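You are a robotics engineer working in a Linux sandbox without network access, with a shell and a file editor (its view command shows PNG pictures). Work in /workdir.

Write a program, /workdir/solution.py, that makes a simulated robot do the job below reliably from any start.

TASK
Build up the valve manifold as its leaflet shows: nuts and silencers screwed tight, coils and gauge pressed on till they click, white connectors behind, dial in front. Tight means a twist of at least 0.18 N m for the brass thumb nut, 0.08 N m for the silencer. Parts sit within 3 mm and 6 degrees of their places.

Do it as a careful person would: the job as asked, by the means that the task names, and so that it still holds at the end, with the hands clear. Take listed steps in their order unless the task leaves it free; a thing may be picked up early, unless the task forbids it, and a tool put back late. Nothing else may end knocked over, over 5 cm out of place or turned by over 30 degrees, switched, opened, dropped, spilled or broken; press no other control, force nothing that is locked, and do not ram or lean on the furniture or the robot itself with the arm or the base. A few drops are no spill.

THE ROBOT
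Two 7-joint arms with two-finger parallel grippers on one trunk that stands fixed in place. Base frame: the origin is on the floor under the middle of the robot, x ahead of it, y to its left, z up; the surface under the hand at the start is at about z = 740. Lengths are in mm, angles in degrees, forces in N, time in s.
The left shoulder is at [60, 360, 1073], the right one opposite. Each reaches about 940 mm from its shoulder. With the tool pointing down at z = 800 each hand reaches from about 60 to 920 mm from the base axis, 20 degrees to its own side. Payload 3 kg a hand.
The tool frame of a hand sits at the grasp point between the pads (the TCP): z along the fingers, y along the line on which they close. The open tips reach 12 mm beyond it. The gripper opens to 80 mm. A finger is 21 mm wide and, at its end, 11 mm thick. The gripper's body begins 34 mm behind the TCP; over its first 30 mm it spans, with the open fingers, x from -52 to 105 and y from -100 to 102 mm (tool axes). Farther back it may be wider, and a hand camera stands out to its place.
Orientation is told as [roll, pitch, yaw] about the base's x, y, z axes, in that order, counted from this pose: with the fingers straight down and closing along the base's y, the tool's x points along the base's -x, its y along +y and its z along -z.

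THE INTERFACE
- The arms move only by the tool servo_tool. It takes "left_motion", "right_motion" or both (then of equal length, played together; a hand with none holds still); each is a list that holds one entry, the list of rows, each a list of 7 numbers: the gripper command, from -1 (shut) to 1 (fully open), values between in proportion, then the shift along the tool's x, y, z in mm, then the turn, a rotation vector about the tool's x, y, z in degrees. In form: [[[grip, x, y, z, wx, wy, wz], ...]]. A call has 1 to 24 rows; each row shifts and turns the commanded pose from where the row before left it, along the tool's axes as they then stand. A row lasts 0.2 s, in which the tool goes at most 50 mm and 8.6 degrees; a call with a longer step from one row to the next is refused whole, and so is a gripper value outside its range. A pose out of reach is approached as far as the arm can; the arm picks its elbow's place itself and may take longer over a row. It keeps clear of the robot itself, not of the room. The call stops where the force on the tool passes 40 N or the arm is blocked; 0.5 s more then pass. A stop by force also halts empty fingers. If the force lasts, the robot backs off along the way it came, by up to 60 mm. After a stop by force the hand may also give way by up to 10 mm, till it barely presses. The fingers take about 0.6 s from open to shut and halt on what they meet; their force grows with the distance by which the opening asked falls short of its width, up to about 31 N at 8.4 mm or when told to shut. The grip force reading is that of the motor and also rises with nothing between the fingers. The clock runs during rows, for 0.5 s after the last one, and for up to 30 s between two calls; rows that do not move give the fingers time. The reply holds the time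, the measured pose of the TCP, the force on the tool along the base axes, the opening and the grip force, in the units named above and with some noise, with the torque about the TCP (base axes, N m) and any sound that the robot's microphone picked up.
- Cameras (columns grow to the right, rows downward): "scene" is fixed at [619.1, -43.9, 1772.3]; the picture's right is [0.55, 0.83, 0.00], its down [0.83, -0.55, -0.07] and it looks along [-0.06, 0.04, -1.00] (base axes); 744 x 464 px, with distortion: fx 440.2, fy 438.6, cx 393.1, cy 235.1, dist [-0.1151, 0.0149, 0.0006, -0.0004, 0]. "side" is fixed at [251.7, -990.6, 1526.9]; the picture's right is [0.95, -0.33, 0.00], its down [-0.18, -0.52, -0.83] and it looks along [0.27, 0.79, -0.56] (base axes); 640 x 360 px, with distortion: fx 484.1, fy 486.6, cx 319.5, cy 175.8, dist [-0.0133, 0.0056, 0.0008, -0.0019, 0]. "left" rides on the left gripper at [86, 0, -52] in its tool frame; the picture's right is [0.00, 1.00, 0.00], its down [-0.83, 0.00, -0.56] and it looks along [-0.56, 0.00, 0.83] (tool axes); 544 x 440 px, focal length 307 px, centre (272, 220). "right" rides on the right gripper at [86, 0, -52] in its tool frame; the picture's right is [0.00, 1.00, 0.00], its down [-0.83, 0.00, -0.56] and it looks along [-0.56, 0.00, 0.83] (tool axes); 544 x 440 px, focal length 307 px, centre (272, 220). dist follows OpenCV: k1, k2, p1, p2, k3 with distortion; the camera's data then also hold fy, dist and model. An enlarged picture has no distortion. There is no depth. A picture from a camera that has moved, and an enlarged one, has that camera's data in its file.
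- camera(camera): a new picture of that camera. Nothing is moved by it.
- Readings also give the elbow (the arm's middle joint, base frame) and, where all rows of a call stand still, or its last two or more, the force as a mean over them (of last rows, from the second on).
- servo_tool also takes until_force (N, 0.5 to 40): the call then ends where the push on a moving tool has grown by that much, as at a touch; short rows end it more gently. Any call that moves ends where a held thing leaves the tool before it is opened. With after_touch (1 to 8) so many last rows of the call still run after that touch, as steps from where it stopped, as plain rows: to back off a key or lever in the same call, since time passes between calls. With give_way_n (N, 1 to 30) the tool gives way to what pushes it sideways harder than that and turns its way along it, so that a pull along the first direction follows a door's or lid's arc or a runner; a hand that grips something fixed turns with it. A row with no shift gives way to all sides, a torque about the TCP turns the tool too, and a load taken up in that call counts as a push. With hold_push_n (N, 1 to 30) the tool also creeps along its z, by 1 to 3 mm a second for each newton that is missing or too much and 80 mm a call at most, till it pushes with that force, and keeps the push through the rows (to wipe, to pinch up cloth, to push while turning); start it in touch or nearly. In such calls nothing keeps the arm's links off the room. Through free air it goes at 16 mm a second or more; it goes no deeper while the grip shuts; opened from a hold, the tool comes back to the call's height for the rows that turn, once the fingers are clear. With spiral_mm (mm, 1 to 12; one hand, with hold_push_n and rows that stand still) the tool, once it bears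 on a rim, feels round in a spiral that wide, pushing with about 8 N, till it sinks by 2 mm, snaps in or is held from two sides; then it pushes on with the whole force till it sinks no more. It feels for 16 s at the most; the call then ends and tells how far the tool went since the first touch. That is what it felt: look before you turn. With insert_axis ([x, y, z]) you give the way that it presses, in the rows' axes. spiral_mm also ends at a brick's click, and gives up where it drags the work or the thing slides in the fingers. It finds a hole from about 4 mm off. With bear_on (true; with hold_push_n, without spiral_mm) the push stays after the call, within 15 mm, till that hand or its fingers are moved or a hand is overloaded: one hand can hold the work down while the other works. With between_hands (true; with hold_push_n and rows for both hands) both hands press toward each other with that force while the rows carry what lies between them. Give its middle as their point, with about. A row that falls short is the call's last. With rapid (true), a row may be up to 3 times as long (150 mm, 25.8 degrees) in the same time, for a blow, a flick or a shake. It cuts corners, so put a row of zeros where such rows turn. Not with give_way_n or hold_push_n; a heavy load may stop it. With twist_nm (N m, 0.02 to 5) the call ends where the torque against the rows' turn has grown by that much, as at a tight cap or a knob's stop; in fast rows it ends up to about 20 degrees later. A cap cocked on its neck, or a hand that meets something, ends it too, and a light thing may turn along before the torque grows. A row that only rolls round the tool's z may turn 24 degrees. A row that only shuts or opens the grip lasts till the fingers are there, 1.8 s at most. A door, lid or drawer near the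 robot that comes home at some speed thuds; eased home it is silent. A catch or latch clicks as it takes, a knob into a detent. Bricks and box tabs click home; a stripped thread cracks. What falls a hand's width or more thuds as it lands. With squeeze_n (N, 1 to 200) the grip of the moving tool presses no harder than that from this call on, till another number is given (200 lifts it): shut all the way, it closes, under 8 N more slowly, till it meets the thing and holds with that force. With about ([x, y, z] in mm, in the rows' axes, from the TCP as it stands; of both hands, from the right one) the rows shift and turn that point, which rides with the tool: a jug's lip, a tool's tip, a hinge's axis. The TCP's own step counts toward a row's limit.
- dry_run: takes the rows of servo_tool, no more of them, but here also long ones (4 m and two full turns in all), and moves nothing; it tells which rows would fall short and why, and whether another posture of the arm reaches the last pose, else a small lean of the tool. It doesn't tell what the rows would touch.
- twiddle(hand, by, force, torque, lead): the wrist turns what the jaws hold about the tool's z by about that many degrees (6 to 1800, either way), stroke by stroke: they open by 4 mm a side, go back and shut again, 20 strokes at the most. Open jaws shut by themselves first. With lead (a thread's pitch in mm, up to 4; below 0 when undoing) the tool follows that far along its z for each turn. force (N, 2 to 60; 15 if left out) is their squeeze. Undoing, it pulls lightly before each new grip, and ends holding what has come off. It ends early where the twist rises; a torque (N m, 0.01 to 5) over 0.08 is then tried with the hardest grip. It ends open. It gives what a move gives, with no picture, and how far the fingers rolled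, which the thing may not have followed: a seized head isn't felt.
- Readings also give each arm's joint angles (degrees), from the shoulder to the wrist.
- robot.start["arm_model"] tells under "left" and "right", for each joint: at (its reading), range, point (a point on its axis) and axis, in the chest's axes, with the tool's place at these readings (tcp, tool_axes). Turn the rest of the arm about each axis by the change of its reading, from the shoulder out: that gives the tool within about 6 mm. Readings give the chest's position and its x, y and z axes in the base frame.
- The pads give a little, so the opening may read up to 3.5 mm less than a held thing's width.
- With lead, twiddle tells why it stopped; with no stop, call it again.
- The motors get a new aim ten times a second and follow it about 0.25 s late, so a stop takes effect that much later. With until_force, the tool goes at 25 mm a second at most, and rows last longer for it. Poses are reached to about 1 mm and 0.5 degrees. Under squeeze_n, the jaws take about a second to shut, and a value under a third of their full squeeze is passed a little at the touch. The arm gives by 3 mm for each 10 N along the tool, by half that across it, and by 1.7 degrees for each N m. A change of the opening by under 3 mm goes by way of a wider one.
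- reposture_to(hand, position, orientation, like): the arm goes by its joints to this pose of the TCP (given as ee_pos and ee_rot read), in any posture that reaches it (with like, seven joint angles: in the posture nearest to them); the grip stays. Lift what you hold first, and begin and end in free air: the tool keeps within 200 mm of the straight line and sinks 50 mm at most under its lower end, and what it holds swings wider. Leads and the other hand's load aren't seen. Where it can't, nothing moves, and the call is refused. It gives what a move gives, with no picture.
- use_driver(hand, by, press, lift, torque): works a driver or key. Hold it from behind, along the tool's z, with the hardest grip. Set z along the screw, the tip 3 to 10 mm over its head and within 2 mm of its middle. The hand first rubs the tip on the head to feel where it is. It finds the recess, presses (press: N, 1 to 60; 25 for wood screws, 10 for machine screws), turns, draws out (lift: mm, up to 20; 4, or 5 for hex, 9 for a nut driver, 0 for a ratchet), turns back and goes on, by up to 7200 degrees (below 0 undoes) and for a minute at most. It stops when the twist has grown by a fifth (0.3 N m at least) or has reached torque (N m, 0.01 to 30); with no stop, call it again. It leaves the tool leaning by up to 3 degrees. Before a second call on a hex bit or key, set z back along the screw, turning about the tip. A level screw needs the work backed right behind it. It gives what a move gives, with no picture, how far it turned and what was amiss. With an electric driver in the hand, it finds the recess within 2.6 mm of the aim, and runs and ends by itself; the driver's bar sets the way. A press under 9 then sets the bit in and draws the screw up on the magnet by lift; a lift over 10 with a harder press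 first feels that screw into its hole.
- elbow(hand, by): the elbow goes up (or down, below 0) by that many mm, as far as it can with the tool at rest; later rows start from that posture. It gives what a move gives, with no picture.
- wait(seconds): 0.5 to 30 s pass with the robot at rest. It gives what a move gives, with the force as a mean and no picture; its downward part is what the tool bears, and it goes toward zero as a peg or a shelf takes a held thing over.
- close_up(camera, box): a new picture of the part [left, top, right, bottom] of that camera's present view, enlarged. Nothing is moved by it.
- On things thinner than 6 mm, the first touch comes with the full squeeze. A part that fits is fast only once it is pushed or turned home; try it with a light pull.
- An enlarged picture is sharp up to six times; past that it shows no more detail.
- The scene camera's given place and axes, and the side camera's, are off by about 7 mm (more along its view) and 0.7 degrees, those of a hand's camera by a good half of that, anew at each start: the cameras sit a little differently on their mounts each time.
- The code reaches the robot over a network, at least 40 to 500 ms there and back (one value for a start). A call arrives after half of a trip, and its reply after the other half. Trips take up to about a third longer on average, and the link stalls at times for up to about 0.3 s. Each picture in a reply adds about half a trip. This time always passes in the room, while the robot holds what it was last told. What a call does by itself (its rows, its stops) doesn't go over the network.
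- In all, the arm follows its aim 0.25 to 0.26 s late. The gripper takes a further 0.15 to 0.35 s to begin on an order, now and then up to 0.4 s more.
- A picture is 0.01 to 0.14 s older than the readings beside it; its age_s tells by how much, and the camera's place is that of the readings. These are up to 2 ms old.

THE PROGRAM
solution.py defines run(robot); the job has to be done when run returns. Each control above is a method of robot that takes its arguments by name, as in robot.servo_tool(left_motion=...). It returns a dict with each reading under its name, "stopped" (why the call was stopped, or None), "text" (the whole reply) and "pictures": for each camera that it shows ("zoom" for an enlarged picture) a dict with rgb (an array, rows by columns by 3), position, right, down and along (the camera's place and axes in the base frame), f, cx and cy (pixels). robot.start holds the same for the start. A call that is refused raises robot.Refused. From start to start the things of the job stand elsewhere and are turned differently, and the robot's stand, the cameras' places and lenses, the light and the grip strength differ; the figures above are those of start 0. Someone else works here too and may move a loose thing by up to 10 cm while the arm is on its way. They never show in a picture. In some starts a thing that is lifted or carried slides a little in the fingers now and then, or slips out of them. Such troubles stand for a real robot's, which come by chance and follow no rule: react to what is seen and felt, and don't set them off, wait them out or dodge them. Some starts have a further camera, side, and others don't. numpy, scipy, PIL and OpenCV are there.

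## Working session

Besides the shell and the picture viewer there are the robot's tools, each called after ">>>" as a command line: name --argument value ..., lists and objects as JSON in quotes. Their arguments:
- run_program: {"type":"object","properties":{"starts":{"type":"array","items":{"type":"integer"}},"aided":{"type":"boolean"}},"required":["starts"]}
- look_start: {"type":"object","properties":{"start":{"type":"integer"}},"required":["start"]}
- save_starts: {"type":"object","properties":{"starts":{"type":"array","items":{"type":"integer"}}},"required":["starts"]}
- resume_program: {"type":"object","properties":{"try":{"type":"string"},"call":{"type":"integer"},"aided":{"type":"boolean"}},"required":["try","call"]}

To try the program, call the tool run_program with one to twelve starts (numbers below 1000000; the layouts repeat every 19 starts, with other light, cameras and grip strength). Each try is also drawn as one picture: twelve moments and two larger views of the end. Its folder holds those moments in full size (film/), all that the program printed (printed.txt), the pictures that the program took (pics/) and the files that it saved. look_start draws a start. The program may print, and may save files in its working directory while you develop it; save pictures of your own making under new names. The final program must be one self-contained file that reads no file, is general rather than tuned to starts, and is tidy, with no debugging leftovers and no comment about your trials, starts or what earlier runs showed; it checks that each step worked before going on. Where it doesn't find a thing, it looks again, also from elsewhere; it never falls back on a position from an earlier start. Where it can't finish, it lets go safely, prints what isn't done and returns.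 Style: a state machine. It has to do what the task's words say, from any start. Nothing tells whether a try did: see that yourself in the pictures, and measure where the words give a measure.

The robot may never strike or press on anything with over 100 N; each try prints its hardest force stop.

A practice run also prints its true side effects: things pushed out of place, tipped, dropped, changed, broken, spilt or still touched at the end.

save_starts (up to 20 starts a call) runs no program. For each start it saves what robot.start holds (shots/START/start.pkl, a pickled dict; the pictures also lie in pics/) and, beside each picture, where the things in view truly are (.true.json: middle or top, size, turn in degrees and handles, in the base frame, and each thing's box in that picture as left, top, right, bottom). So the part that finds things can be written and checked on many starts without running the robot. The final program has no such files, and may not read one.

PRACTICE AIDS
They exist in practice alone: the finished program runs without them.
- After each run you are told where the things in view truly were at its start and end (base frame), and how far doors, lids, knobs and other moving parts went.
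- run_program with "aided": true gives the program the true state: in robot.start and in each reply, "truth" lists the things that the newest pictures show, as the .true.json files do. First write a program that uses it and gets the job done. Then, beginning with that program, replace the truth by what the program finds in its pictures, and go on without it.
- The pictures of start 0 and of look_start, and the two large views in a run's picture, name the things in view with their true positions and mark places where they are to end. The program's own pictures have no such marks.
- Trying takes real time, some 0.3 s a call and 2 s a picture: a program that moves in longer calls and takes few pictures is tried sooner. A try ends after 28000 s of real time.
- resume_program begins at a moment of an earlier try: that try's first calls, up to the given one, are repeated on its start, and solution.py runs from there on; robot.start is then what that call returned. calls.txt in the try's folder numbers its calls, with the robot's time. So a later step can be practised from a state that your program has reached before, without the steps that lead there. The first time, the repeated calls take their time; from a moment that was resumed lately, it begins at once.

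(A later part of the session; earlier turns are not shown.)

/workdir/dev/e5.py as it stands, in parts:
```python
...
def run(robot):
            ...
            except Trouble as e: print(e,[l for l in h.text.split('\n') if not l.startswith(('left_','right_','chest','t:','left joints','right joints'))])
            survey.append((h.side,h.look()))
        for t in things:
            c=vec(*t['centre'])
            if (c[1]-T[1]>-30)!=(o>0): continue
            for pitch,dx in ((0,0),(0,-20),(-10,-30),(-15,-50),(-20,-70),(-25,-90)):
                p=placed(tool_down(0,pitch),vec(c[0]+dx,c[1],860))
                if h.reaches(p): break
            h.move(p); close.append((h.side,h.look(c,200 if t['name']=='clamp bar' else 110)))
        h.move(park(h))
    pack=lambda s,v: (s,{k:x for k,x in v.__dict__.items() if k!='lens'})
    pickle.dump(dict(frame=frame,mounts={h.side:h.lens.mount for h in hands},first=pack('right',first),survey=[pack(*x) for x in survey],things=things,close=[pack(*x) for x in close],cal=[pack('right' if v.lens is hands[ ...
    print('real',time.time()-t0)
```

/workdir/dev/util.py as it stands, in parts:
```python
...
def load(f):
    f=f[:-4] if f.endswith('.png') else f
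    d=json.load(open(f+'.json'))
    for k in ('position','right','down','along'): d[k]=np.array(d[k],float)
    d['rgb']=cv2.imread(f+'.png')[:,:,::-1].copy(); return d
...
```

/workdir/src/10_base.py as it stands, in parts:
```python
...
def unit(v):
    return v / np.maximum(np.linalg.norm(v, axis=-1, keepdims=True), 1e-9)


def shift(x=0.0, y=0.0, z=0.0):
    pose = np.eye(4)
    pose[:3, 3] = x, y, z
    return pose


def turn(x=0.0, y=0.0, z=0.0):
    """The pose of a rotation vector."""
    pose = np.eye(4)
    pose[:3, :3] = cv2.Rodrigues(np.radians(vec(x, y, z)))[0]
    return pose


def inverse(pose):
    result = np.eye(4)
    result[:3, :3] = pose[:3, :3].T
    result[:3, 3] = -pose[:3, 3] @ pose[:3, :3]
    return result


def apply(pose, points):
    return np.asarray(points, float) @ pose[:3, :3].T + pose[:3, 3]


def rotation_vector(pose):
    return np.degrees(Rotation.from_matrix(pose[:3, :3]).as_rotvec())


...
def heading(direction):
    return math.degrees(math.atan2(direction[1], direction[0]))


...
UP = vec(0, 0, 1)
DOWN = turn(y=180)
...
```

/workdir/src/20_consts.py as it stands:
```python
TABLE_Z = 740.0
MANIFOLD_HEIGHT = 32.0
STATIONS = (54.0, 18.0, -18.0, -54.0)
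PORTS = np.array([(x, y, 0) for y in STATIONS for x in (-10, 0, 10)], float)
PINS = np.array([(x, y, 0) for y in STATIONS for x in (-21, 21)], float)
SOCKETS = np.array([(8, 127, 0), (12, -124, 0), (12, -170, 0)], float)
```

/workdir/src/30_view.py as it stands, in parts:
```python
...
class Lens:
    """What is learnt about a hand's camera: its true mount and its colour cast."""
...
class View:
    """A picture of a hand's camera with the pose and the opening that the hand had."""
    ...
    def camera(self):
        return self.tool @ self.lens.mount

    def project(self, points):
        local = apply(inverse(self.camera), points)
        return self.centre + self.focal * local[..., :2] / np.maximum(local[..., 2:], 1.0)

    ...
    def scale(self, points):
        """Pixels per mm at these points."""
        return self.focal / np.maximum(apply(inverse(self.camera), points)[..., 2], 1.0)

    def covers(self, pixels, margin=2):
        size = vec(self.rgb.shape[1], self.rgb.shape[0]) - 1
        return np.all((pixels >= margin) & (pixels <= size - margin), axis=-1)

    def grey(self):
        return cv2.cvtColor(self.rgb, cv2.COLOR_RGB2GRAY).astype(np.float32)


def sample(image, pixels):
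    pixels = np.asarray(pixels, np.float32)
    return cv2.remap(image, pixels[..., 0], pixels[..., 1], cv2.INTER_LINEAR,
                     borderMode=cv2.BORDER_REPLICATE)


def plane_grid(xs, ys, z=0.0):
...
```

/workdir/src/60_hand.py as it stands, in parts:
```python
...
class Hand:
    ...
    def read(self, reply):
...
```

```bash
cd /workdir/src && rm 20_consts.py && cat > 20_shapes.py <<'E'
# ---------------------------------------------------------------- shapes

class Solid:
    """A convex prism: an outline drawn up from one height to another in its own frame."""

    def __init__(self, outline, low, high, colour, frame=None):
        frame = np.eye(4) if frame is None else frame
        outline = np.array(outline, float)
        sides = np.roll(outline, -1, axis=0) - outline
        walls = unit(np.stack([sides[:, 1], -sides[:, 0], np.zeros(len(sides))], axis=1))
        self.colour, self.is_round = colour, len(outline) > 8
        self.bottom, self.top = (apply(frame, np.c_[outline, np.full(len(outline), z)]) for z in (low, high))
        self.corners = np.concatenate([self.bottom, self.top])
        self.normals = np.concatenate([walls, [-UP, UP]]) @ frame[:3, :3].T
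        self.offsets = (self.corners @ self.normals.T).max(axis=0)
        self.centre = self.corners.mean(axis=0)
        self.radius = np.linalg.norm(self.corners - self.centre, axis=1).max()

    def edges(self):
        """Start, end, the normals of both faces, and whether the faces blend."""
        count = len(self.bottom)
        for k in range(count):
            following = (k + 1) % count
            yield self.bottom[k], self.bottom[following], self.normals[k], self.normals[-2], False
            yield self.top[k], self.top[following], self.normals[k], self.normals[-1], False
            yield self.bottom[k], self.top[k], self.normals[k], self.normals[k - 1], self.is_round

    def gap(self, points):
        """Roughly the distance of points from the solid, negative inside it."""
        return (points @ self.normals.T - self.offsets).max(axis=-1)

    def hides(self, points, eye, grow):
        """Whether the solid, grown by that much, stands between the points and the eye."""
        ahead = points @ self.normals.T - self.offsets - grow
        rate = (eye - points) @ self.normals.T
        crossing = -ahead / np.where(abs(rate) < 1e-9, 1e-9, rate)
        enter = np.where(rate < 0, crossing, 0).max(axis=1)
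        leave = np.where(rate >= 0, crossing, 1).min(axis=1)
        return np.maximum(enter, 0) < np.minimum(leave, 1)

    def skin(self, spacing):
        """Points that cover the solid's surface."""
        def between(a, b):
            count = math.ceil(np.linalg.norm(b - a, axis=-1).max() / spacing) + 1
            return np.linspace(a, b, count).reshape(-1, 3)

        rings = [np.concatenate([between(a, b) for a, b in zip(ring, np.roll(ring, -1, axis=0))])
                 for ring in (self.bottom, self.top)]
        points = np.concatenate([between(*rings)] + [between(ring, ring * 0 + ring.mean(0)) for ring in rings])
        cells = np.round(points / (0.75 * spacing)).astype(int)
        return np.concatenate([points[np.unique(cells, axis=0, return_index=True)[1]], self.corners])


def box(xs, ys, zs, colour=None):
    return Solid([(xs[0], ys[0]), (xs[1], ys[0]), (xs[1], ys[1]), (xs[0], ys[1])], *zs, colour)


def rod(radius, zs, colour=None, frame=None, sides=24):
    angles = (np.arange(sides) + 0.5) * 2 * math.pi / sides
    return Solid(radius * np.c_[np.cos(angles), np.sin(angles)], *zs, colour, frame)


class Shape:
    """Solids with round holes drawn on their faces, and points along all their edges."""

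    def __init__(self, solids, holes=(), spacing=2.0):
        self.solids = solids
        self.corners = np.concatenate([solid.corners for solid in solids])
        self.centre = (self.corners.min(axis=0) + self.corners.max(axis=0)) / 2
        self.radius = np.linalg.norm(self.corners - self.centre, axis=1).max()
        self.skin = np.concatenate([solid.skin(1.5 * spacing) for solid in solids])
        marks = []
        for solid in solids:
            for start, end, first, second, blends in solid.edges():
                count = max(1, round(np.linalg.norm(end - start) / spacing))
                for share in (np.arange(count) + 0.5) / count:
                    marks.append((start + share * (end - start), unit(end - start), first, second,
                                  unit(first + second), blends, False, solid.colour))
        for frame, radius in holes:
            for angle in np.arange(0, 360, 30):
                rim = frame @ turn(z=angle) @ shift(radius)
                marks.append((rim[:3, 3], rim[:3, 1], rim[:3, 2], rim[:3, 2],
                              -rim[:3, 0], False, True, solids[0].colour))
        (self.points, self.tangents, self.first, self.second,
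         self.outward, self.blends, self.is_hole, self.colours) = map(np.array, zip(*marks))

    def gap(self, points):
        return np.min([solid.gap(points) for solid in self.solids], axis=0)


def bores(radius, places, low, high):
    """Both mouths of upright holes through a part."""
    return [(frame, radius) for x, y in places for frame in (shift(x, y, high), shift(x, y, low) @ DOWN)]


def valve_shape(colour):
    return Shape([box((-28, 28), (-10, 10), (0, 24), colour), rod(4, (24, 43), "steel", shift(ARMATURE_X), 12)])


TABLE_Z = 740.0
MANIFOLD_HEIGHT = 32.0
ARMATURE_X = 18.0
STUD_X, STUD_Y = -16.0, 86.0
STATIONS = (54.0, 18.0, -18.0, -54.0)
PORTS = np.array([(x, y, 0) for y in STATIONS for x in (-10, 0, 10)], float)
PINS = np.array([(x, y, 0) for y in STATIONS for x in (-21, 21)], float)
SOCKETS = np.array([(8, 127, 0), (12, -124, 0), (12, -170, 0)], float)

SHAPES = {
    "gasket": Shape([box((-28, 28), (-10, 10), (0, 2), "orange")],
                    bores(2.75, [(x, 0) for x in (-21, -10, 0, 10, 21)], 0, 2)),
    "blue valve": valve_shape("blue"),
    "yellow valve": valve_shape("yellow"),
    "red valve": valve_shape("red"),
    "block": Shape([box((-28, 28), (-10, 10), (0, 24), "green")]),
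    "bar": Shape([box((-9, 9), (-97, 97), (0, 8), "steel")], bores(3.75, [(0, -STUD_Y), (0, STUD_Y)], 0, 8), 3.5),
    "nut": Shape([rod(12.7, (0, 15), "brass")], bores(3.4, [(0, 0)], 0, 15)),
    "coil": Shape([box((-12, 12), (-11, 11), (0, 24), "black"), box((12, 18), (-8, 8), (5, 21), "white")],
                  bores(4.6, [(0, 0)], 0, 24), 1.5),
    "silencer": Shape([rod(10.7, (4, 32), "white"), rod(8, (0, 4), "brass", sides=12),
                       rod(5, (-10, 0), "brass", sides=12)]),
    "gauge": Shape([rod(20, (-10, 10), "black", shift(z=30) @ turn(y=90), 32),
                    box((-6, 6), (-6, 6), (0, 11), "brass"), rod(4, (-12, 0), "steel", sides=12)],
                   [(shift(-10, 0, 30) @ turn(y=-90), 18.5)]),
}


E
cat > 40_fit.py <<'E'
# ---------------------------------------------------------------- fitting shapes to pictures

def finger_solids(opening):
    half = opening / 2
    outlines = ([(-7, half), (11.5, half), (11.5, half + 15), (-7, half + 15)],
                [(-36, half + 9), (-7, half + 6), (-7, half + 16), (-25, half + 26), (-36, half + 26)])
    return [Solid([(z, sign * y) for z, y in outline][::sign], -10, 10, None, turn(y=-90))
            for outline in outlines for sign in (1, -1)]


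def in_sight(view, points, others, grow=1.0):
    """Which points are in the picture, and hidden neither by the fingers nor by other things."""
    eye = view.camera[:3, 3]
    seen = view.covers(view.project(points), 4) & ((points - eye) @ view.camera[:3, 2] > 20)
    if "fingers" not in view.maps:
        view.maps["fingers"] = finger_solids(view.opening)
    middle = points.mean(axis=0)
    spread = np.linalg.norm(points - middle, axis=1).max()
    sight = unit(eye - middle)
    for solids, pose, margin in [(view.maps["fingers"], view.tool, grow)] + [(s.solids, p, -0.6) for s, p in others]:
        back = inverse(pose)
        centres = apply(pose, [solid.centre for solid in solids]) - middle
        aside = np.linalg.norm(np.cross(centres, sight), axis=1)
        for solid, offset in zip(solids, aside):
            if offset < solid.radius + spread + 2:
                seen &= ~solid.hides(apply(back, points), apply(back, eye), margin)
    return seen


class Edges:
    """The edges that one view shows near those of a shape in a pose."""

    def __init__(self, shape, pose, view, others, reach):
        eye = apply(inverse(pose), view.camera[:3, 3])
        sight = eye - shape.points
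        first, second = ((normals * sight).sum(axis=1) > 0 for normals in (shape.first, shape.second))
        chosen = np.flatnonzero((first != second) | (first & second & ~shape.blends))
        for solid in shape.solids:
            chosen = chosen[~solid.hides(shape.points[chosen], eye, -0.3)]
        self.total = len(chosen)
        if len(chosen):
            chosen = chosen[in_sight(view, apply(pose, shape.points[chosen]), others)]
        self.count = len(chosen)
        if not self.count:
            return
        self.index, self.view = chosen, view
        local = shape.points[chosen]
        points = apply(pose, local)
        across = unit(np.cross(shape.tangents[chosen], sight[chosen]))
        across *= np.sign((across * shape.outward[chosen]).sum(axis=1, keepdims=True) + 1e-9)
        self.jacobian = np.c_[across, np.radians(np.cross(local - shape.centre, across))]
        self.pixel = float(1 / view.scale(points).mean())
        step = max(0.7 * self.pixel, reach / 12)
        span = math.ceil(reach / step) + 3
        offsets = np.arange(-span, span + 1) * step
        lines = local[:, None] + offsets[:, None] * across[:, None]
        along = shape.tangents[chosen][:, None] * np.where(shape.is_hole[chosen], 0.3, 0.6)[:, None, None]
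        image = view.smoothed(step / self.pixel)
        colours = np.mean([sample(image, view.project(apply(pose, lines + k * along))) for k in (-1, 0, 1)], axis=0)
        roots = np.sqrt(colours + 0.02)
        change = np.linalg.norm(roots[:, 2:] - roots[:, :-2], axis=-1)
        strength = change / (change + 0.035)
        like = np.zeros(colours.shape[:2], np.float32)
        for colour in set(shape.colours[chosen]):
            rows = shape.colours[chosen] == colour
            like[rows] = likeness(colours[rows], colour)
        self.is_outline = (first != second)[chosen] | shape.is_hole[chosen]
        inside, outside = np.maximum(like[:, :-6], like[:, 1:-5]), np.minimum(like[:, 6:], like[:, 5:-1])
        fits = np.where(self.is_outline[:, None], inside * (1 - 0.5 * outside), np.maximum(inside, outside))
        before, here, after = change[:, 1:-3], change[:, 2:-2], change[:, 3:-1]
        peaks = strength[:, 2:-2] * (0.15 + 0.85 * fits) * (here > before) * (here >= after)
        places = offsets[3:-3] + step * np.clip(0.5 * (after - before) / (2 * here - before - after + 1e-6), -0.5, 0.5)
        best = np.argsort(-peaks, axis=1)[:, :4]
        self.places, self.peaks = np.take_along_axis(places, best, 1), np.take_along_axis(peaks, best, 1)

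    def support(self, tolerance=0.35):
        """For each edge point, how well the picture bears it out, from 0 to 1."""
        width = math.hypot(tolerance, 0.7 * self.pixel)
        return (self.peaks * np.exp(-0.5 * (self.places / width) ** 2)).max(axis=1)


def nudge(shape, pose, change):
    """The pose shifted and turned about the shape's centre, in its own axes."""
    return pose @ shift(*(shape.centre + change[:3])) @ turn(*change[3:]) @ shift(*-shape.centre)


def refine(shape, pose, views, others=(), reach=3.0, stiffness=None):
    """Moves the shape till its edges lie on those of the views.

    stiffness weighs shifts and turns along the base's axes that lead away from the given pose.
    """
    stiffness = np.full(6, 0.01) if stiffness is None else np.asarray(stiffness, float)
    start = pose
    for reach in [r for r in (reach, reach / 2, reach / 4) if r > 1.2] + [1.2, 0.8]:
        found = [edges for edges in (Edges(shape, pose, view, others, max(reach, 2 / view.scale(pose[:3, 3])))
                                     for view in views) if edges.count]
        if not found:
            break
        jacobian, places, peaks = (np.concatenate([getattr(edges, name) for edges in found])
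                                   for name in ("jacobian", "places", "peaks"))
        blur = np.concatenate([np.full(edges.count, 0.7 * edges.pixel) for edges in found])[:, None]
        to_base = np.kron(np.eye(2), pose[:3, :3])
        spring = to_base.T @ np.diag(stiffness) @ to_base
        back = np.r_[apply(inverse(pose) @ start, shape.centre) - shape.centre, rotation_vector(inverse(pose) @ start)]
        change = np.zeros(6)
        for width in np.geomspace(0.6 * reach, 0.2 * reach, 8):
            variance = width ** 2 + blur ** 2
            weights = peaks ** 2 * np.exp(-0.5 * (places - (jacobian @ change)[:, None]) ** 2 / variance)
            weights /= (weights.sum(axis=1, keepdims=True) + 0.08) * variance * 20
            change = np.linalg.solve((jacobian.T * weights.sum(axis=1)) @ jacobian + spring,
                                     jacobian.T @ (weights * places).sum(axis=1) + spring @ back)
        pose = nudge(shape, pose, change)
    return pose


def agreement(shape, pose, views, others=()):
    """How well the views bear out the shape in this pose, and what share of it they show."""
    found = [Edges(shape, pose, view, others, max(1.2, 2.5 / view.scale(pose[:3, 3]))) for view in views]
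    found = [edges for edges in found if edges.count > 0.2 * edges.total]
    if not found:
        return 0.0, 0.0
    support = np.concatenate([edges.support() for edges in found])
    weights = np.concatenate([np.where(edges.is_outline, 1, 0.5) / edges.pixel for edges in found])
    return float(support @ weights / weights.sum()), max(edges.count / edges.total for edges in found)


E
python3 - <<'E'
s=open('30_view.py').read()
s=s.replace('''        return cv2.cvtColor(self.rgb, cv2.COLOR_RGB2GRAY).astype(np.float32)
''','''        return cv2.cvtColor(self.rgb, cv2.COLOR_RGB2GRAY).astype(np.float32)

    def smoothed(self, step=1.0):
        """Colours without the camera's cast, blurred to suit samples that many pixels apart."""
        sigma = 0.6 if step < 1.5 else 1.0 if step < 3 else 1.8
        if sigma not in self.maps:
            self.maps[sigma] = cv2.GaussianBlur(self.rgb.astype(np.float32), (0, 0), sigma) * (self.lens.gain / 255)
        return self.maps[sigma]
''')
open('30_view.py','w').write(s)
E
cat > 32_colour.py <<'E'
def likeness(colours, name):
    return np.ones(colours.shape[:-1],np.float32)*0.7
E
cd ../dev; cat > env.py <<'E'
import pickle,time,glob,json,os,sys
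for f in sorted(glob.glob('/workdir/src/*.py')): exec(compile(open(f).read(),f,'exec'))
np.set_printoptions(precision=2,suppress=True,linewidth=200)
def unpack(d,lens):
    v=View.__new__(View); v.__dict__.update(d); v.lens=lens; v.maps={}; return v
def loadrun(path):
    d=pickle.load(open(path,'rb')); L={}
    for s,m in d['mounts'].items(): L[s]=Lens(); L[s].mount=m
    for k in ('survey','close','cal'): d[k]=[unpack(x,L[s]) for s,x in d.get(k,[])]
    d['lens']=L; return d
def draw(im,view,shape,pose,others=(),col=None,sc=1):
    e=Edges(shape,pose,view,others,1.2)
    if not e.count: return
    uv=(view.project(apply(pose,shape.points[e.index]))+.5)*sc-.5
    for (u,v),s in zip(uv,e.support()):
        cv2.circle(im,(int(u*16),int(v*16)),14,col or ((0,255,0) if s>.3 else (255,0,255)),-1,cv2.LINE_AA,4)
def crop(im,view,P,span,size=320,sc=1):
    u,v=view.project(P)*sc; r=span/2*view.scale(P)*sc; k=size/2/r
    return cv2.warpAffine(im,np.array([[k,0,size/2-u*k],[0,k,size/2-v*k]]),(size,size),flags=cv2.INTER_CUBIC)
def shot(view,items,P,span,size=320,label='',others=()):
    sc=max(1,size/(span*view.scale(P))); im=cv2.resize(view.rgb,None,fx=sc,fy=sc,interpolation=cv2.INTER_CUBIC)
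    for s,p in items: draw(im,view,s,p,others,sc=sc)
    im=crop(im,view,P,span,size,sc); cv2.putText(im,label,(3,13),0,.45,(255,255,0),1); return im
def sheet(ims,cols,f='/tmp/a.png'):
    ims=list(ims); ims+=[ims[0]*0]*(-len(ims)%cols)
    cv2.imwrite(f,np.vstack([np.hstack(ims[i:i+cols]) for i in range(0,len(ims),cols)])[:,:,::-1])
KIND={'valve gasket':'gasket','blanking block':'block','clamp bar':'bar','solenoid coil':'coil','brass thumb nut':'nut'}
def truepose(t):
    k=KIND.get(t['name'],t['name']); s=SHAPES[k]
    return k,shift(*t['centre'])@turn(z=t.get('yaw',-90)+90)@shift(*-s.centre)
E
cat > t_dim.py <<'E'
exec(open('env.py').read())
log=pickle.load(open('../runs/006_start0/log.pkl','rb'))
L={s:Lens() for s in('left','right')}
for s in L: L[s].mount=np.load(f'mount_{s}.npy')
V=[View(e[3],L[e[1]],e[4][e[1]+'_ee_pos'],80) for e in log if e[0]=='part']
flat=[.01,.01,100,100,100,.01]
sets=[('gasket',shift(698,265,740)@turn(z=-6),V[0:2],flat),('nut',shift(640,200,740),V[2:4],flat),('gauge',shift(780,10,762),V[6:8],[.01,.01,.01,100,100,.01]),('red valve',shift(765,-159,740)@turn(z=2),V[8:11],flat),('coil',shift(672,-149,740)@turn(z=6),V[11:14],flat),('silencer',shift(780,-45,762),V[14:17],[.01,.01,.01,100,100,1])]
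ims=[]
for k,p,vs,st in sets:
    t=time.time(); q=refine(SHAPES[k],p,vs,reach=4,stiffness=st); print(k,q[:3,3],heading(q[:3,0]),agreement(SHAPES[k],q,vs),time.time()-t)
    for v in vs: ims.append(shot(v,[(SHAPES[k],q)],apply(q,SHAPES[k].centre),2.1*SHAPES[k].radius,380))
sheet(ims,5)
E
python3 t_dim.py
```

```text
gasket [697.67 265.34 739.99] -6.466720800405509 (0.38812143412901645, 1.0) 0.07326340675354004
nut [639.9  200.22 740.  ] 0.9871320395355134 (0.2731641688606719, 1.0) 0.06008338928222656
gauge [779.75  15.17 761.15] 0.5071307000963413 (0.30525042067451275, 1.0) 0.06763029098510742
red valve [ 764.69 -159.35  739.99] 2.3019059283731127 (0.3466460454195289, 1.0) 0.09934878349304199
coil [ 672.51 -149.51  740.  ] 5.292179219482453 (0.31479429310944734, 1.0) 0.0958399772644043
silencer [779.25 -45.75 762.37] 0.012614518782113383 (0.2297086565766131, 1.0) 0.07244515419006348
```

View /tmp/a.png

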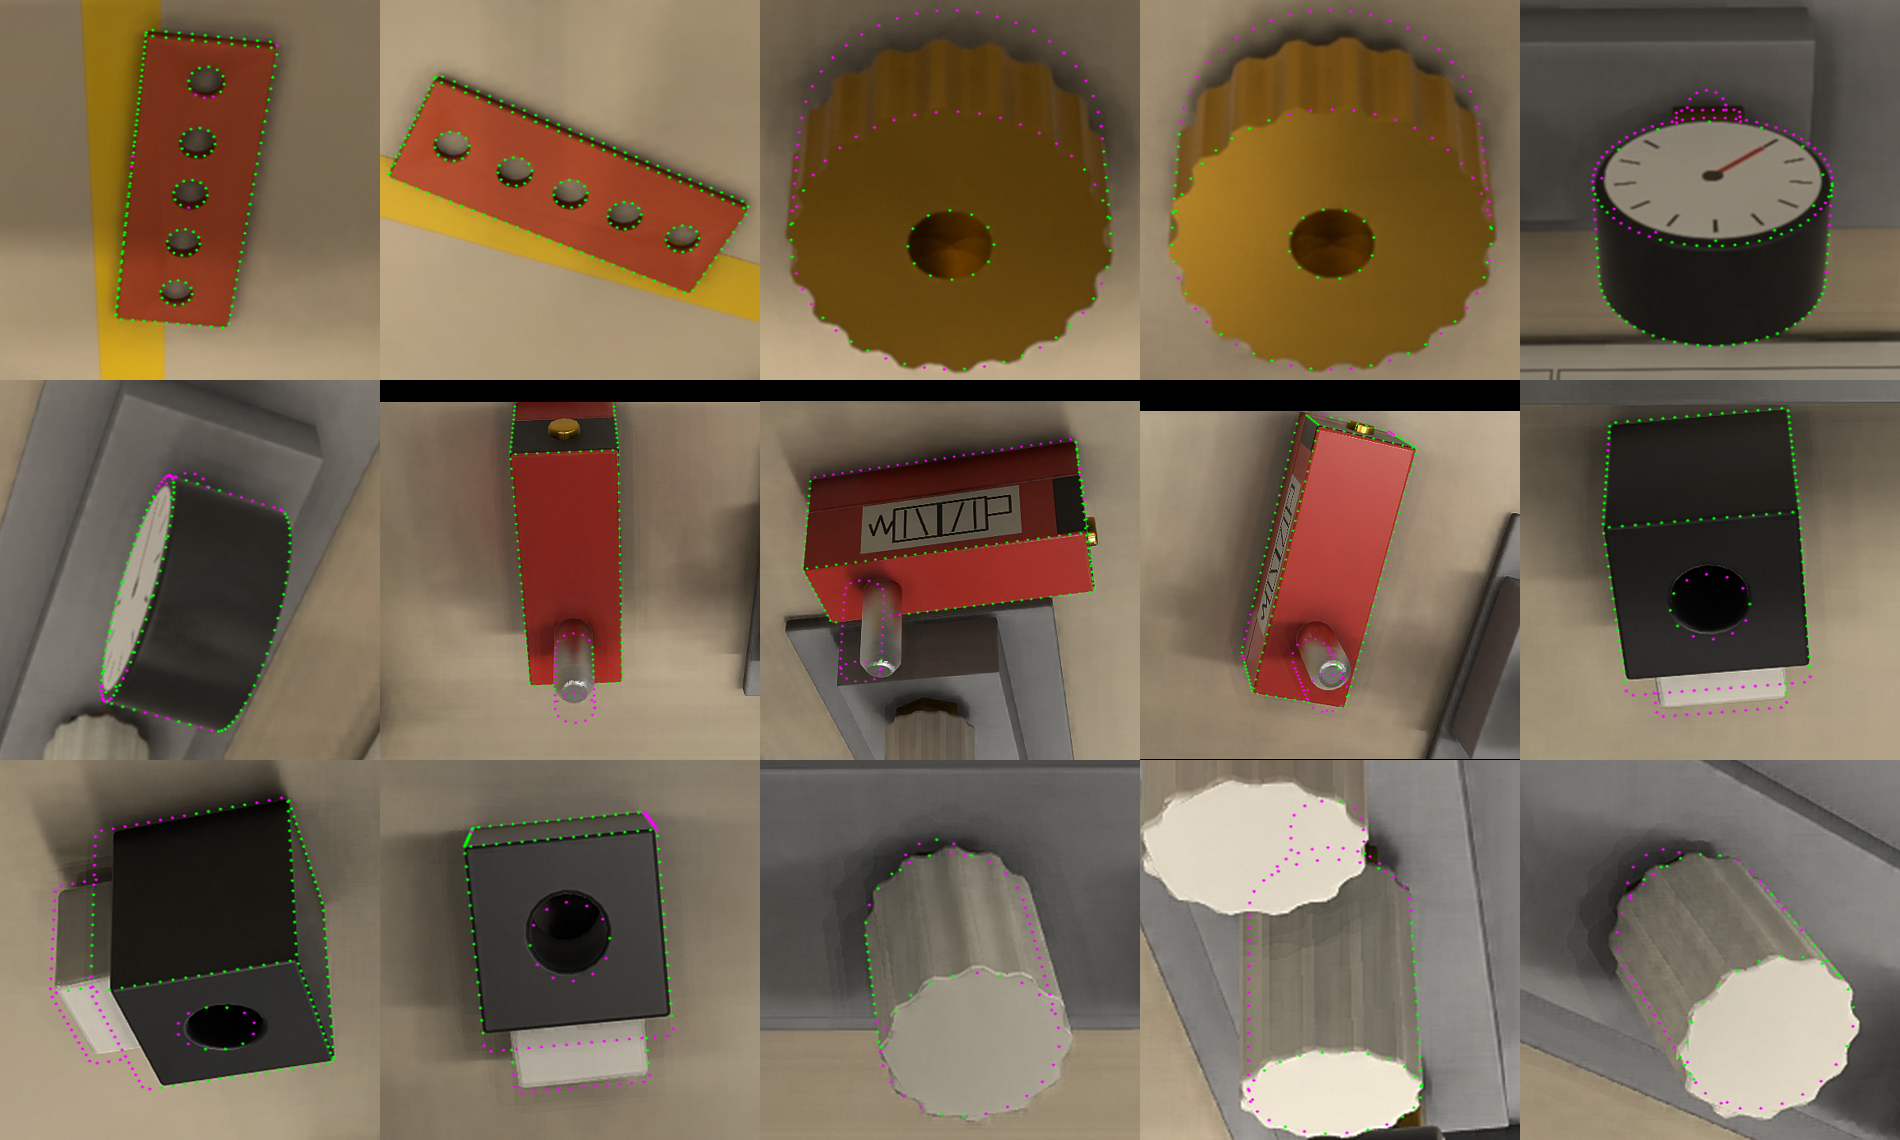

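```bash
cd /workdir; ls; ls src dev runs; wc -l src/*; cat src/10_base.py src/20_shapes.py src/30_view.py src/32_colour.py
```

```text
dev
pics
runs
shots
solution.py
src
start0
truth.py
dev:
ba.py
ba2.py
base0.py
cal0.npy
cal_left.npy
cal_right.npy
e1.py
e2.py
e3.py
e4.py
e5.py
e6.py
env.py
meas1.py
meas2.py
mont.py
mount_left.npy
mount_right.npy
rect.py
t_cal.py
t_dim.py
util.py

runs:
002_start0
003_start0
004_start0
005_start0
006_start0
007_start1
007_start10
007_start11
007_start5
008_start1
008_start10
008_start11
008_start14
008_start15
008_start3
008_start4
008_start5
008_start7
009_start15
009_start3

src:
10_base.py
20_shapes.py
30_view.py
32_colour.py
35_calib.py
40_fit.py
60_hand.py
   94 src/10_base.py
  127 src/20_shapes.py
   80 src/30_view.py
    2 src/32_colour.py
   80 src/35_calib.py
  126 src/40_fit.py
   99 src/60_hand.py
  608 total
"""Builds up the valve manifold as its leaflet shows.

Lengths are in mm, angles in degrees, forces in N. A pose is a 4 x 4 matrix in the
base frame unless its name says otherwise.
"""
import itertools
import math

import cv2
import numpy as np
from scipy.optimize import least_squares
from scipy.spatial.transform import Rotation


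class Trouble(Exception):
    """A step did not go as planned."""


# ---------------------------------------------------------------- poses

def vec(*values):
    return np.array(values, float)


def unit(v):
    return v / np.maximum(np.linalg.norm(v, axis=-1, keepdims=True), 1e-9)


def shift(x=0.0, y=0.0, z=0.0):
    pose = np.eye(4)
    pose[:3, 3] = x, y, z
    return pose


def turn(x=0.0, y=0.0, z=0.0):
    """The pose of a rotation vector."""
    pose = np.eye(4)
    pose[:3, :3] = cv2.Rodrigues(np.radians(vec(x, y, z)))[0]
    return pose


def inverse(pose):
    result = np.eye(4)
    result[:3, :3] = pose[:3, :3].T
    result[:3, 3] = -pose[:3, 3] @ pose[:3, :3]
    return result


def apply(pose, points):
    return np.asarray(points, float) @ pose[:3, :3].T + pose[:3, 3]


def rotation_vector(pose):
    return np.degrees(Rotation.from_matrix(pose[:3, :3]).as_rotvec())


def placed(pose, position):
    """The same orientation at another position."""
    result = pose.copy()
    result[:3, 3] = position
    return result


def swing(start, end):
    """The shortest rotation vector that takes one direction into another."""
    axis = np.cross(start, end)
    return unit(axis) * math.degrees(math.atan2(np.linalg.norm(axis), np.dot(start, end)))


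def angle_between(a, b):
    return math.degrees(math.acos(np.clip(unit(a) @ unit(b), -1, 1)))


def heading(direction):
    return math.degrees(math.atan2(direction[1], direction[0]))


def distance(a, b):
    return float(np.linalg.norm(a[:3, 3] - b[:3, 3]))


def twist(a, b):
    return float(np.linalg.norm(rotation_vector(inverse(a) @ b)))


UP = vec(0, 0, 1)
DOWN = turn(y=180)


def tool_down(yaw=0.0, pitch=0.0):
    """A hand pointing down; a positive pitch makes its camera look down more steeply."""
    return turn(z=yaw) @ turn(y=pitch) @ DOWN


# ---------------------------------------------------------------- shapes

class Solid:
    """A convex prism: an outline drawn up from one height to another in its own frame."""

    def __init__(self, outline, low, high, colour, frame=None):
        frame = np.eye(4) if frame is None else frame
        outline = np.array(outline, float)
        sides = np.roll(outline, -1, axis=0) - outline
        walls = unit(np.stack([sides[:, 1], -sides[:, 0], np.zeros(len(sides))], axis=1))
        self.colour, self.is_round = colour, len(outline) > 8
        self.bottom, self.top = (apply(frame, np.c_[outline, np.full(len(outline), z)]) for z in (low, high))
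        self.corners = np.concatenate([self.bottom, self.top])
        self.normals = np.concatenate([walls, [-UP, UP]]) @ frame[:3, :3].T
        self.offsets = (self.corners @ self.normals.T).max(axis=0)
        self.centre = self.corners.mean(axis=0)
        self.radius = np.linalg.norm(self.corners - self.centre, axis=1).max()

    def edges(self):
        """Start, end, the normals of both faces, and whether the faces blend."""
        count = len(self.bottom)
        for k in range(count):
            following = (k + 1) % count
            yield self.bottom[k], self.bottom[following], self.normals[k], self.normals[-2], False
            yield self.top[k], self.top[following], self.normals[k], self.normals[-1], False
            yield self.bottom[k], self.top[k], self.normals[k], self.normals[k - 1], self.is_round

    def gap(self, points):
        """Roughly the distance of points from the solid, negative inside it."""
        return (points @ self.normals.T - self.offsets).max(axis=-1)

    def hides(self, points, eye, grow):
        """Whether the solid, grown by that much, stands between the points and the eye."""
        ahead = points @ self.normals.T - self.offsets - grow
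        rate = (eye - points) @ self.normals.T
        crossing = -ahead / np.where(abs(rate) < 1e-9, 1e-9, rate)
        enter = np.where(rate < 0, crossing, 0).max(axis=1)
        leave = np.where(rate >= 0, crossing, 1).min(axis=1)
        return np.maximum(enter, 0) < np.minimum(leave, 1)

    def skin(self, spacing):
        """Points that cover the solid's surface."""
        def between(a, b):
            count = math.ceil(np.linalg.norm(b - a, axis=-1).max() / spacing) + 1
            return np.linspace(a, b, count).reshape(-1, 3)

        rings = [np.concatenate([between(a, b) for a, b in zip(ring, np.roll(ring, -1, axis=0))])
                 for ring in (self.bottom, self.top)]
        points = np.concatenate([between(*rings)] + [between(ring, ring * 0 + ring.mean(0)) for ring in rings])
        cells = np.round(points / (0.75 * spacing)).astype(int)
        return np.concatenate([points[np.unique(cells, axis=0, return_index=True)[1]], self.corners])


def box(xs, ys, zs, colour=None):
    return Solid([(xs[0], ys[0]), (xs[1], ys[0]), (xs[1], ys[1]), (xs[0], ys[1])], *zs, colour)


def rod(radius, zs, colour=None, frame=None, sides=24):
    angles = (np.arange(sides) + 0.5) * 2 * math.pi / sides
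    return Solid(radius * np.c_[np.cos(angles), np.sin(angles)], *zs, colour, frame)


class Shape:
    """Solids with round holes drawn on their faces, and points along all their edges."""

    def __init__(self, solids, holes=(), spacing=2.0):
        self.solids = solids
        self.corners = np.concatenate([solid.corners for solid in solids])
        self.centre = (self.corners.min(axis=0) + self.corners.max(axis=0)) / 2
        self.radius = np.linalg.norm(self.corners - self.centre, axis=1).max()
        self.skin = np.concatenate([solid.skin(1.5 * spacing) for solid in solids])
        marks = []
        for solid in solids:
            for start, end, first, second, blends in solid.edges():
                count = max(1, round(np.linalg.norm(end - start) / spacing))
                for share in (np.arange(count) + 0.5) / count:
                    marks.append((start + share * (end - start), unit(end - start), first, second,
                                  unit(first + second), blends, False, solid.colour))
        for frame, radius in holes:
            for angle in np.arange(0, 360, 30):
                rim = frame @ turn(z=angle) @ shift(radius)
                marks.append((rim[:3, 3], rim[:3, 1], rim[:3, 2], rim[:3, 2],
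                              -rim[:3, 0], False, True, solids[0].colour))
        (self.points, self.tangents, self.first, self.second,
         self.outward, self.blends, self.is_hole, self.colours) = map(np.array, zip(*marks))

    def gap(self, points):
        return np.min([solid.gap(points) for solid in self.solids], axis=0)


def bores(radius, places, low, high):
    """Both mouths of upright holes through a part."""
    return [(frame, radius) for x, y in places for frame in (shift(x, y, high), shift(x, y, low) @ DOWN)]


def valve_shape(colour):
    return Shape([box((-28, 28), (-10, 10), (0, 24), colour), rod(4, (24, 43), "steel", shift(ARMATURE_X), 12)])


TABLE_Z = 740.0
MANIFOLD_HEIGHT = 32.0
ARMATURE_X = 18.0
STUD_X, STUD_Y = -16.0, 86.0
STATIONS = (54.0, 18.0, -18.0, -54.0)
PORTS = np.array([(x, y, 0) for y in STATIONS for x in (-10, 0, 10)], float)
PINS = np.array([(x, y, 0) for y in STATIONS for x in (-21, 21)], float)
SOCKETS = np.array([(8, 127, 0), (12, -124, 0), (12, -170, 0)], float)

SHAPES = {
    "gasket": Shape([box((-28, 28), (-10, 10), (0, 2), "orange")],
                    bores(2.75, [(x, 0) for x in (-21, -10, 0, 10, 21)], 0, 2)),
    "blue valve": valve_shape("blue"),
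    "yellow valve": valve_shape("yellow"),
    "red valve": valve_shape("red"),
    "block": Shape([box((-28, 28), (-10, 10), (0, 24), "green")]),
    "bar": Shape([box((-9, 9), (-97, 97), (0, 8), "steel")], bores(3.75, [(0, -STUD_Y), (0, STUD_Y)], 0, 8), 3.5),
    "nut": Shape([rod(12.7, (0, 15), "brass")], bores(3.4, [(0, 0)], 0, 15)),
    "coil": Shape([box((-12, 12), (-11, 11), (0, 24), "black"), box((12, 18), (-8, 8), (5, 21), "white")],
                  bores(4.6, [(0, 0)], 0, 24), 1.5),
    "silencer": Shape([rod(10.7, (4, 32), "white"), rod(8, (0, 4), "brass", sides=12),
                       rod(5, (-10, 0), "brass", sides=12)]),
    "gauge": Shape([rod(20, (-10, 10), "black", shift(z=30) @ turn(y=90), 32),
                    box((-6, 6), (-6, 6), (0, 11), "brass"), rod(4, (-12, 0), "steel", sides=12)],
                   [(shift(-10, 0, 30) @ turn(y=-90), 18.5)]),
}


# ---------------------------------------------------------------- pictures

CAMERA_IN_TOOL = np.array([[0, -0.8264, -0.5631, 86], [1, 0, 0, 0],
                           [0, -0.5631, 0.8264, -52], [0, 0, 0, 1]])
WIDTH, HEIGHT, FOCAL = 544, 440, 307


class Lens:
    """What is learnt about a hand's camera: its true mount and its colour cast."""

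    def __init__(self):
        self.mount = CAMERA_IN_TOOL.copy()
        self.gain = np.ones(3, np.float32)


class View:
    """A picture of a hand's camera with the pose and the opening that the hand had."""

    def __init__(self, picture, lens, position, opening):
        axes = np.stack([picture[name] for name in ("right", "down", "along")], axis=1)
        self.tool = shift(*position)
        self.tool[:3, :3] = Rotation.from_matrix(axes @ CAMERA_IN_TOOL[:3, :3].T).as_matrix()
        self.lens, self.opening = lens, opening
        self.rgb = np.asarray(picture["rgb"], np.uint8)
        self.focal = picture["f"]
        self.centre = vec(picture["cx"], picture["cy"]) - 0.5
        self.maps = {}

    @property
    def camera(self):
        return self.tool @ self.lens.mount

    def project(self, points):
        local = apply(inverse(self.camera), points)
        return self.centre + self.focal * local[..., :2] / np.maximum(local[..., 2:], 1.0)

    def rays(self, pixels):
        flat = (np.asarray(pixels, float) - self.centre) / self.focal
        return np.concatenate([flat, np.ones_like(flat[..., :1])], -1) @ self.camera[:3, :3].T

    def onto(self, pixels, height):
        """Where the rays of these pixels meet a level plane."""
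        eye, rays = self.camera[:3, 3], self.rays(pixels)
        return eye + rays * ((height - eye[2]) / np.minimum(rays[..., 2:], -1e-3))

    def scale(self, points):
        """Pixels per mm at these points."""
        return self.focal / np.maximum(apply(inverse(self.camera), points)[..., 2], 1.0)

    def covers(self, pixels, margin=2):
        size = vec(self.rgb.shape[1], self.rgb.shape[0]) - 1
        return np.all((pixels >= margin) & (pixels <= size - margin), axis=-1)

    def grey(self):
        return cv2.cvtColor(self.rgb, cv2.COLOR_RGB2GRAY).astype(np.float32)

    def smoothed(self, step=1.0):
        """Colours without the camera's cast, blurred to suit samples that many pixels apart."""
        sigma = 0.6 if step < 1.5 else 1.0 if step < 3 else 1.8
        if sigma not in self.maps:
            self.maps[sigma] = cv2.GaussianBlur(self.rgb.astype(np.float32), (0, 0), sigma) * (self.lens.gain / 255)
        return self.maps[sigma]


def sample(image, pixels):
    pixels = np.asarray(pixels, np.float32)
    return cv2.remap(image, pixels[..., 0], pixels[..., 1], cv2.INTER_LINEAR,
                     borderMode=cv2.BORDER_REPLICATE)


def plane_grid(xs, ys, z=0.0):
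    x, y = np.meshgrid(xs, ys, indexing="ij")
    return np.stack([x, y, np.full(x.shape, z)], axis=-1)


def disc(radius):
    size = 2 * int(round(radius)) + 1
    return cv2.getStructuringElement(cv2.MORPH_ELLIPSE, (size, size))


def likeness(colours, name):
    return np.ones(colours.shape[:-1],np.float32)*0.7
```

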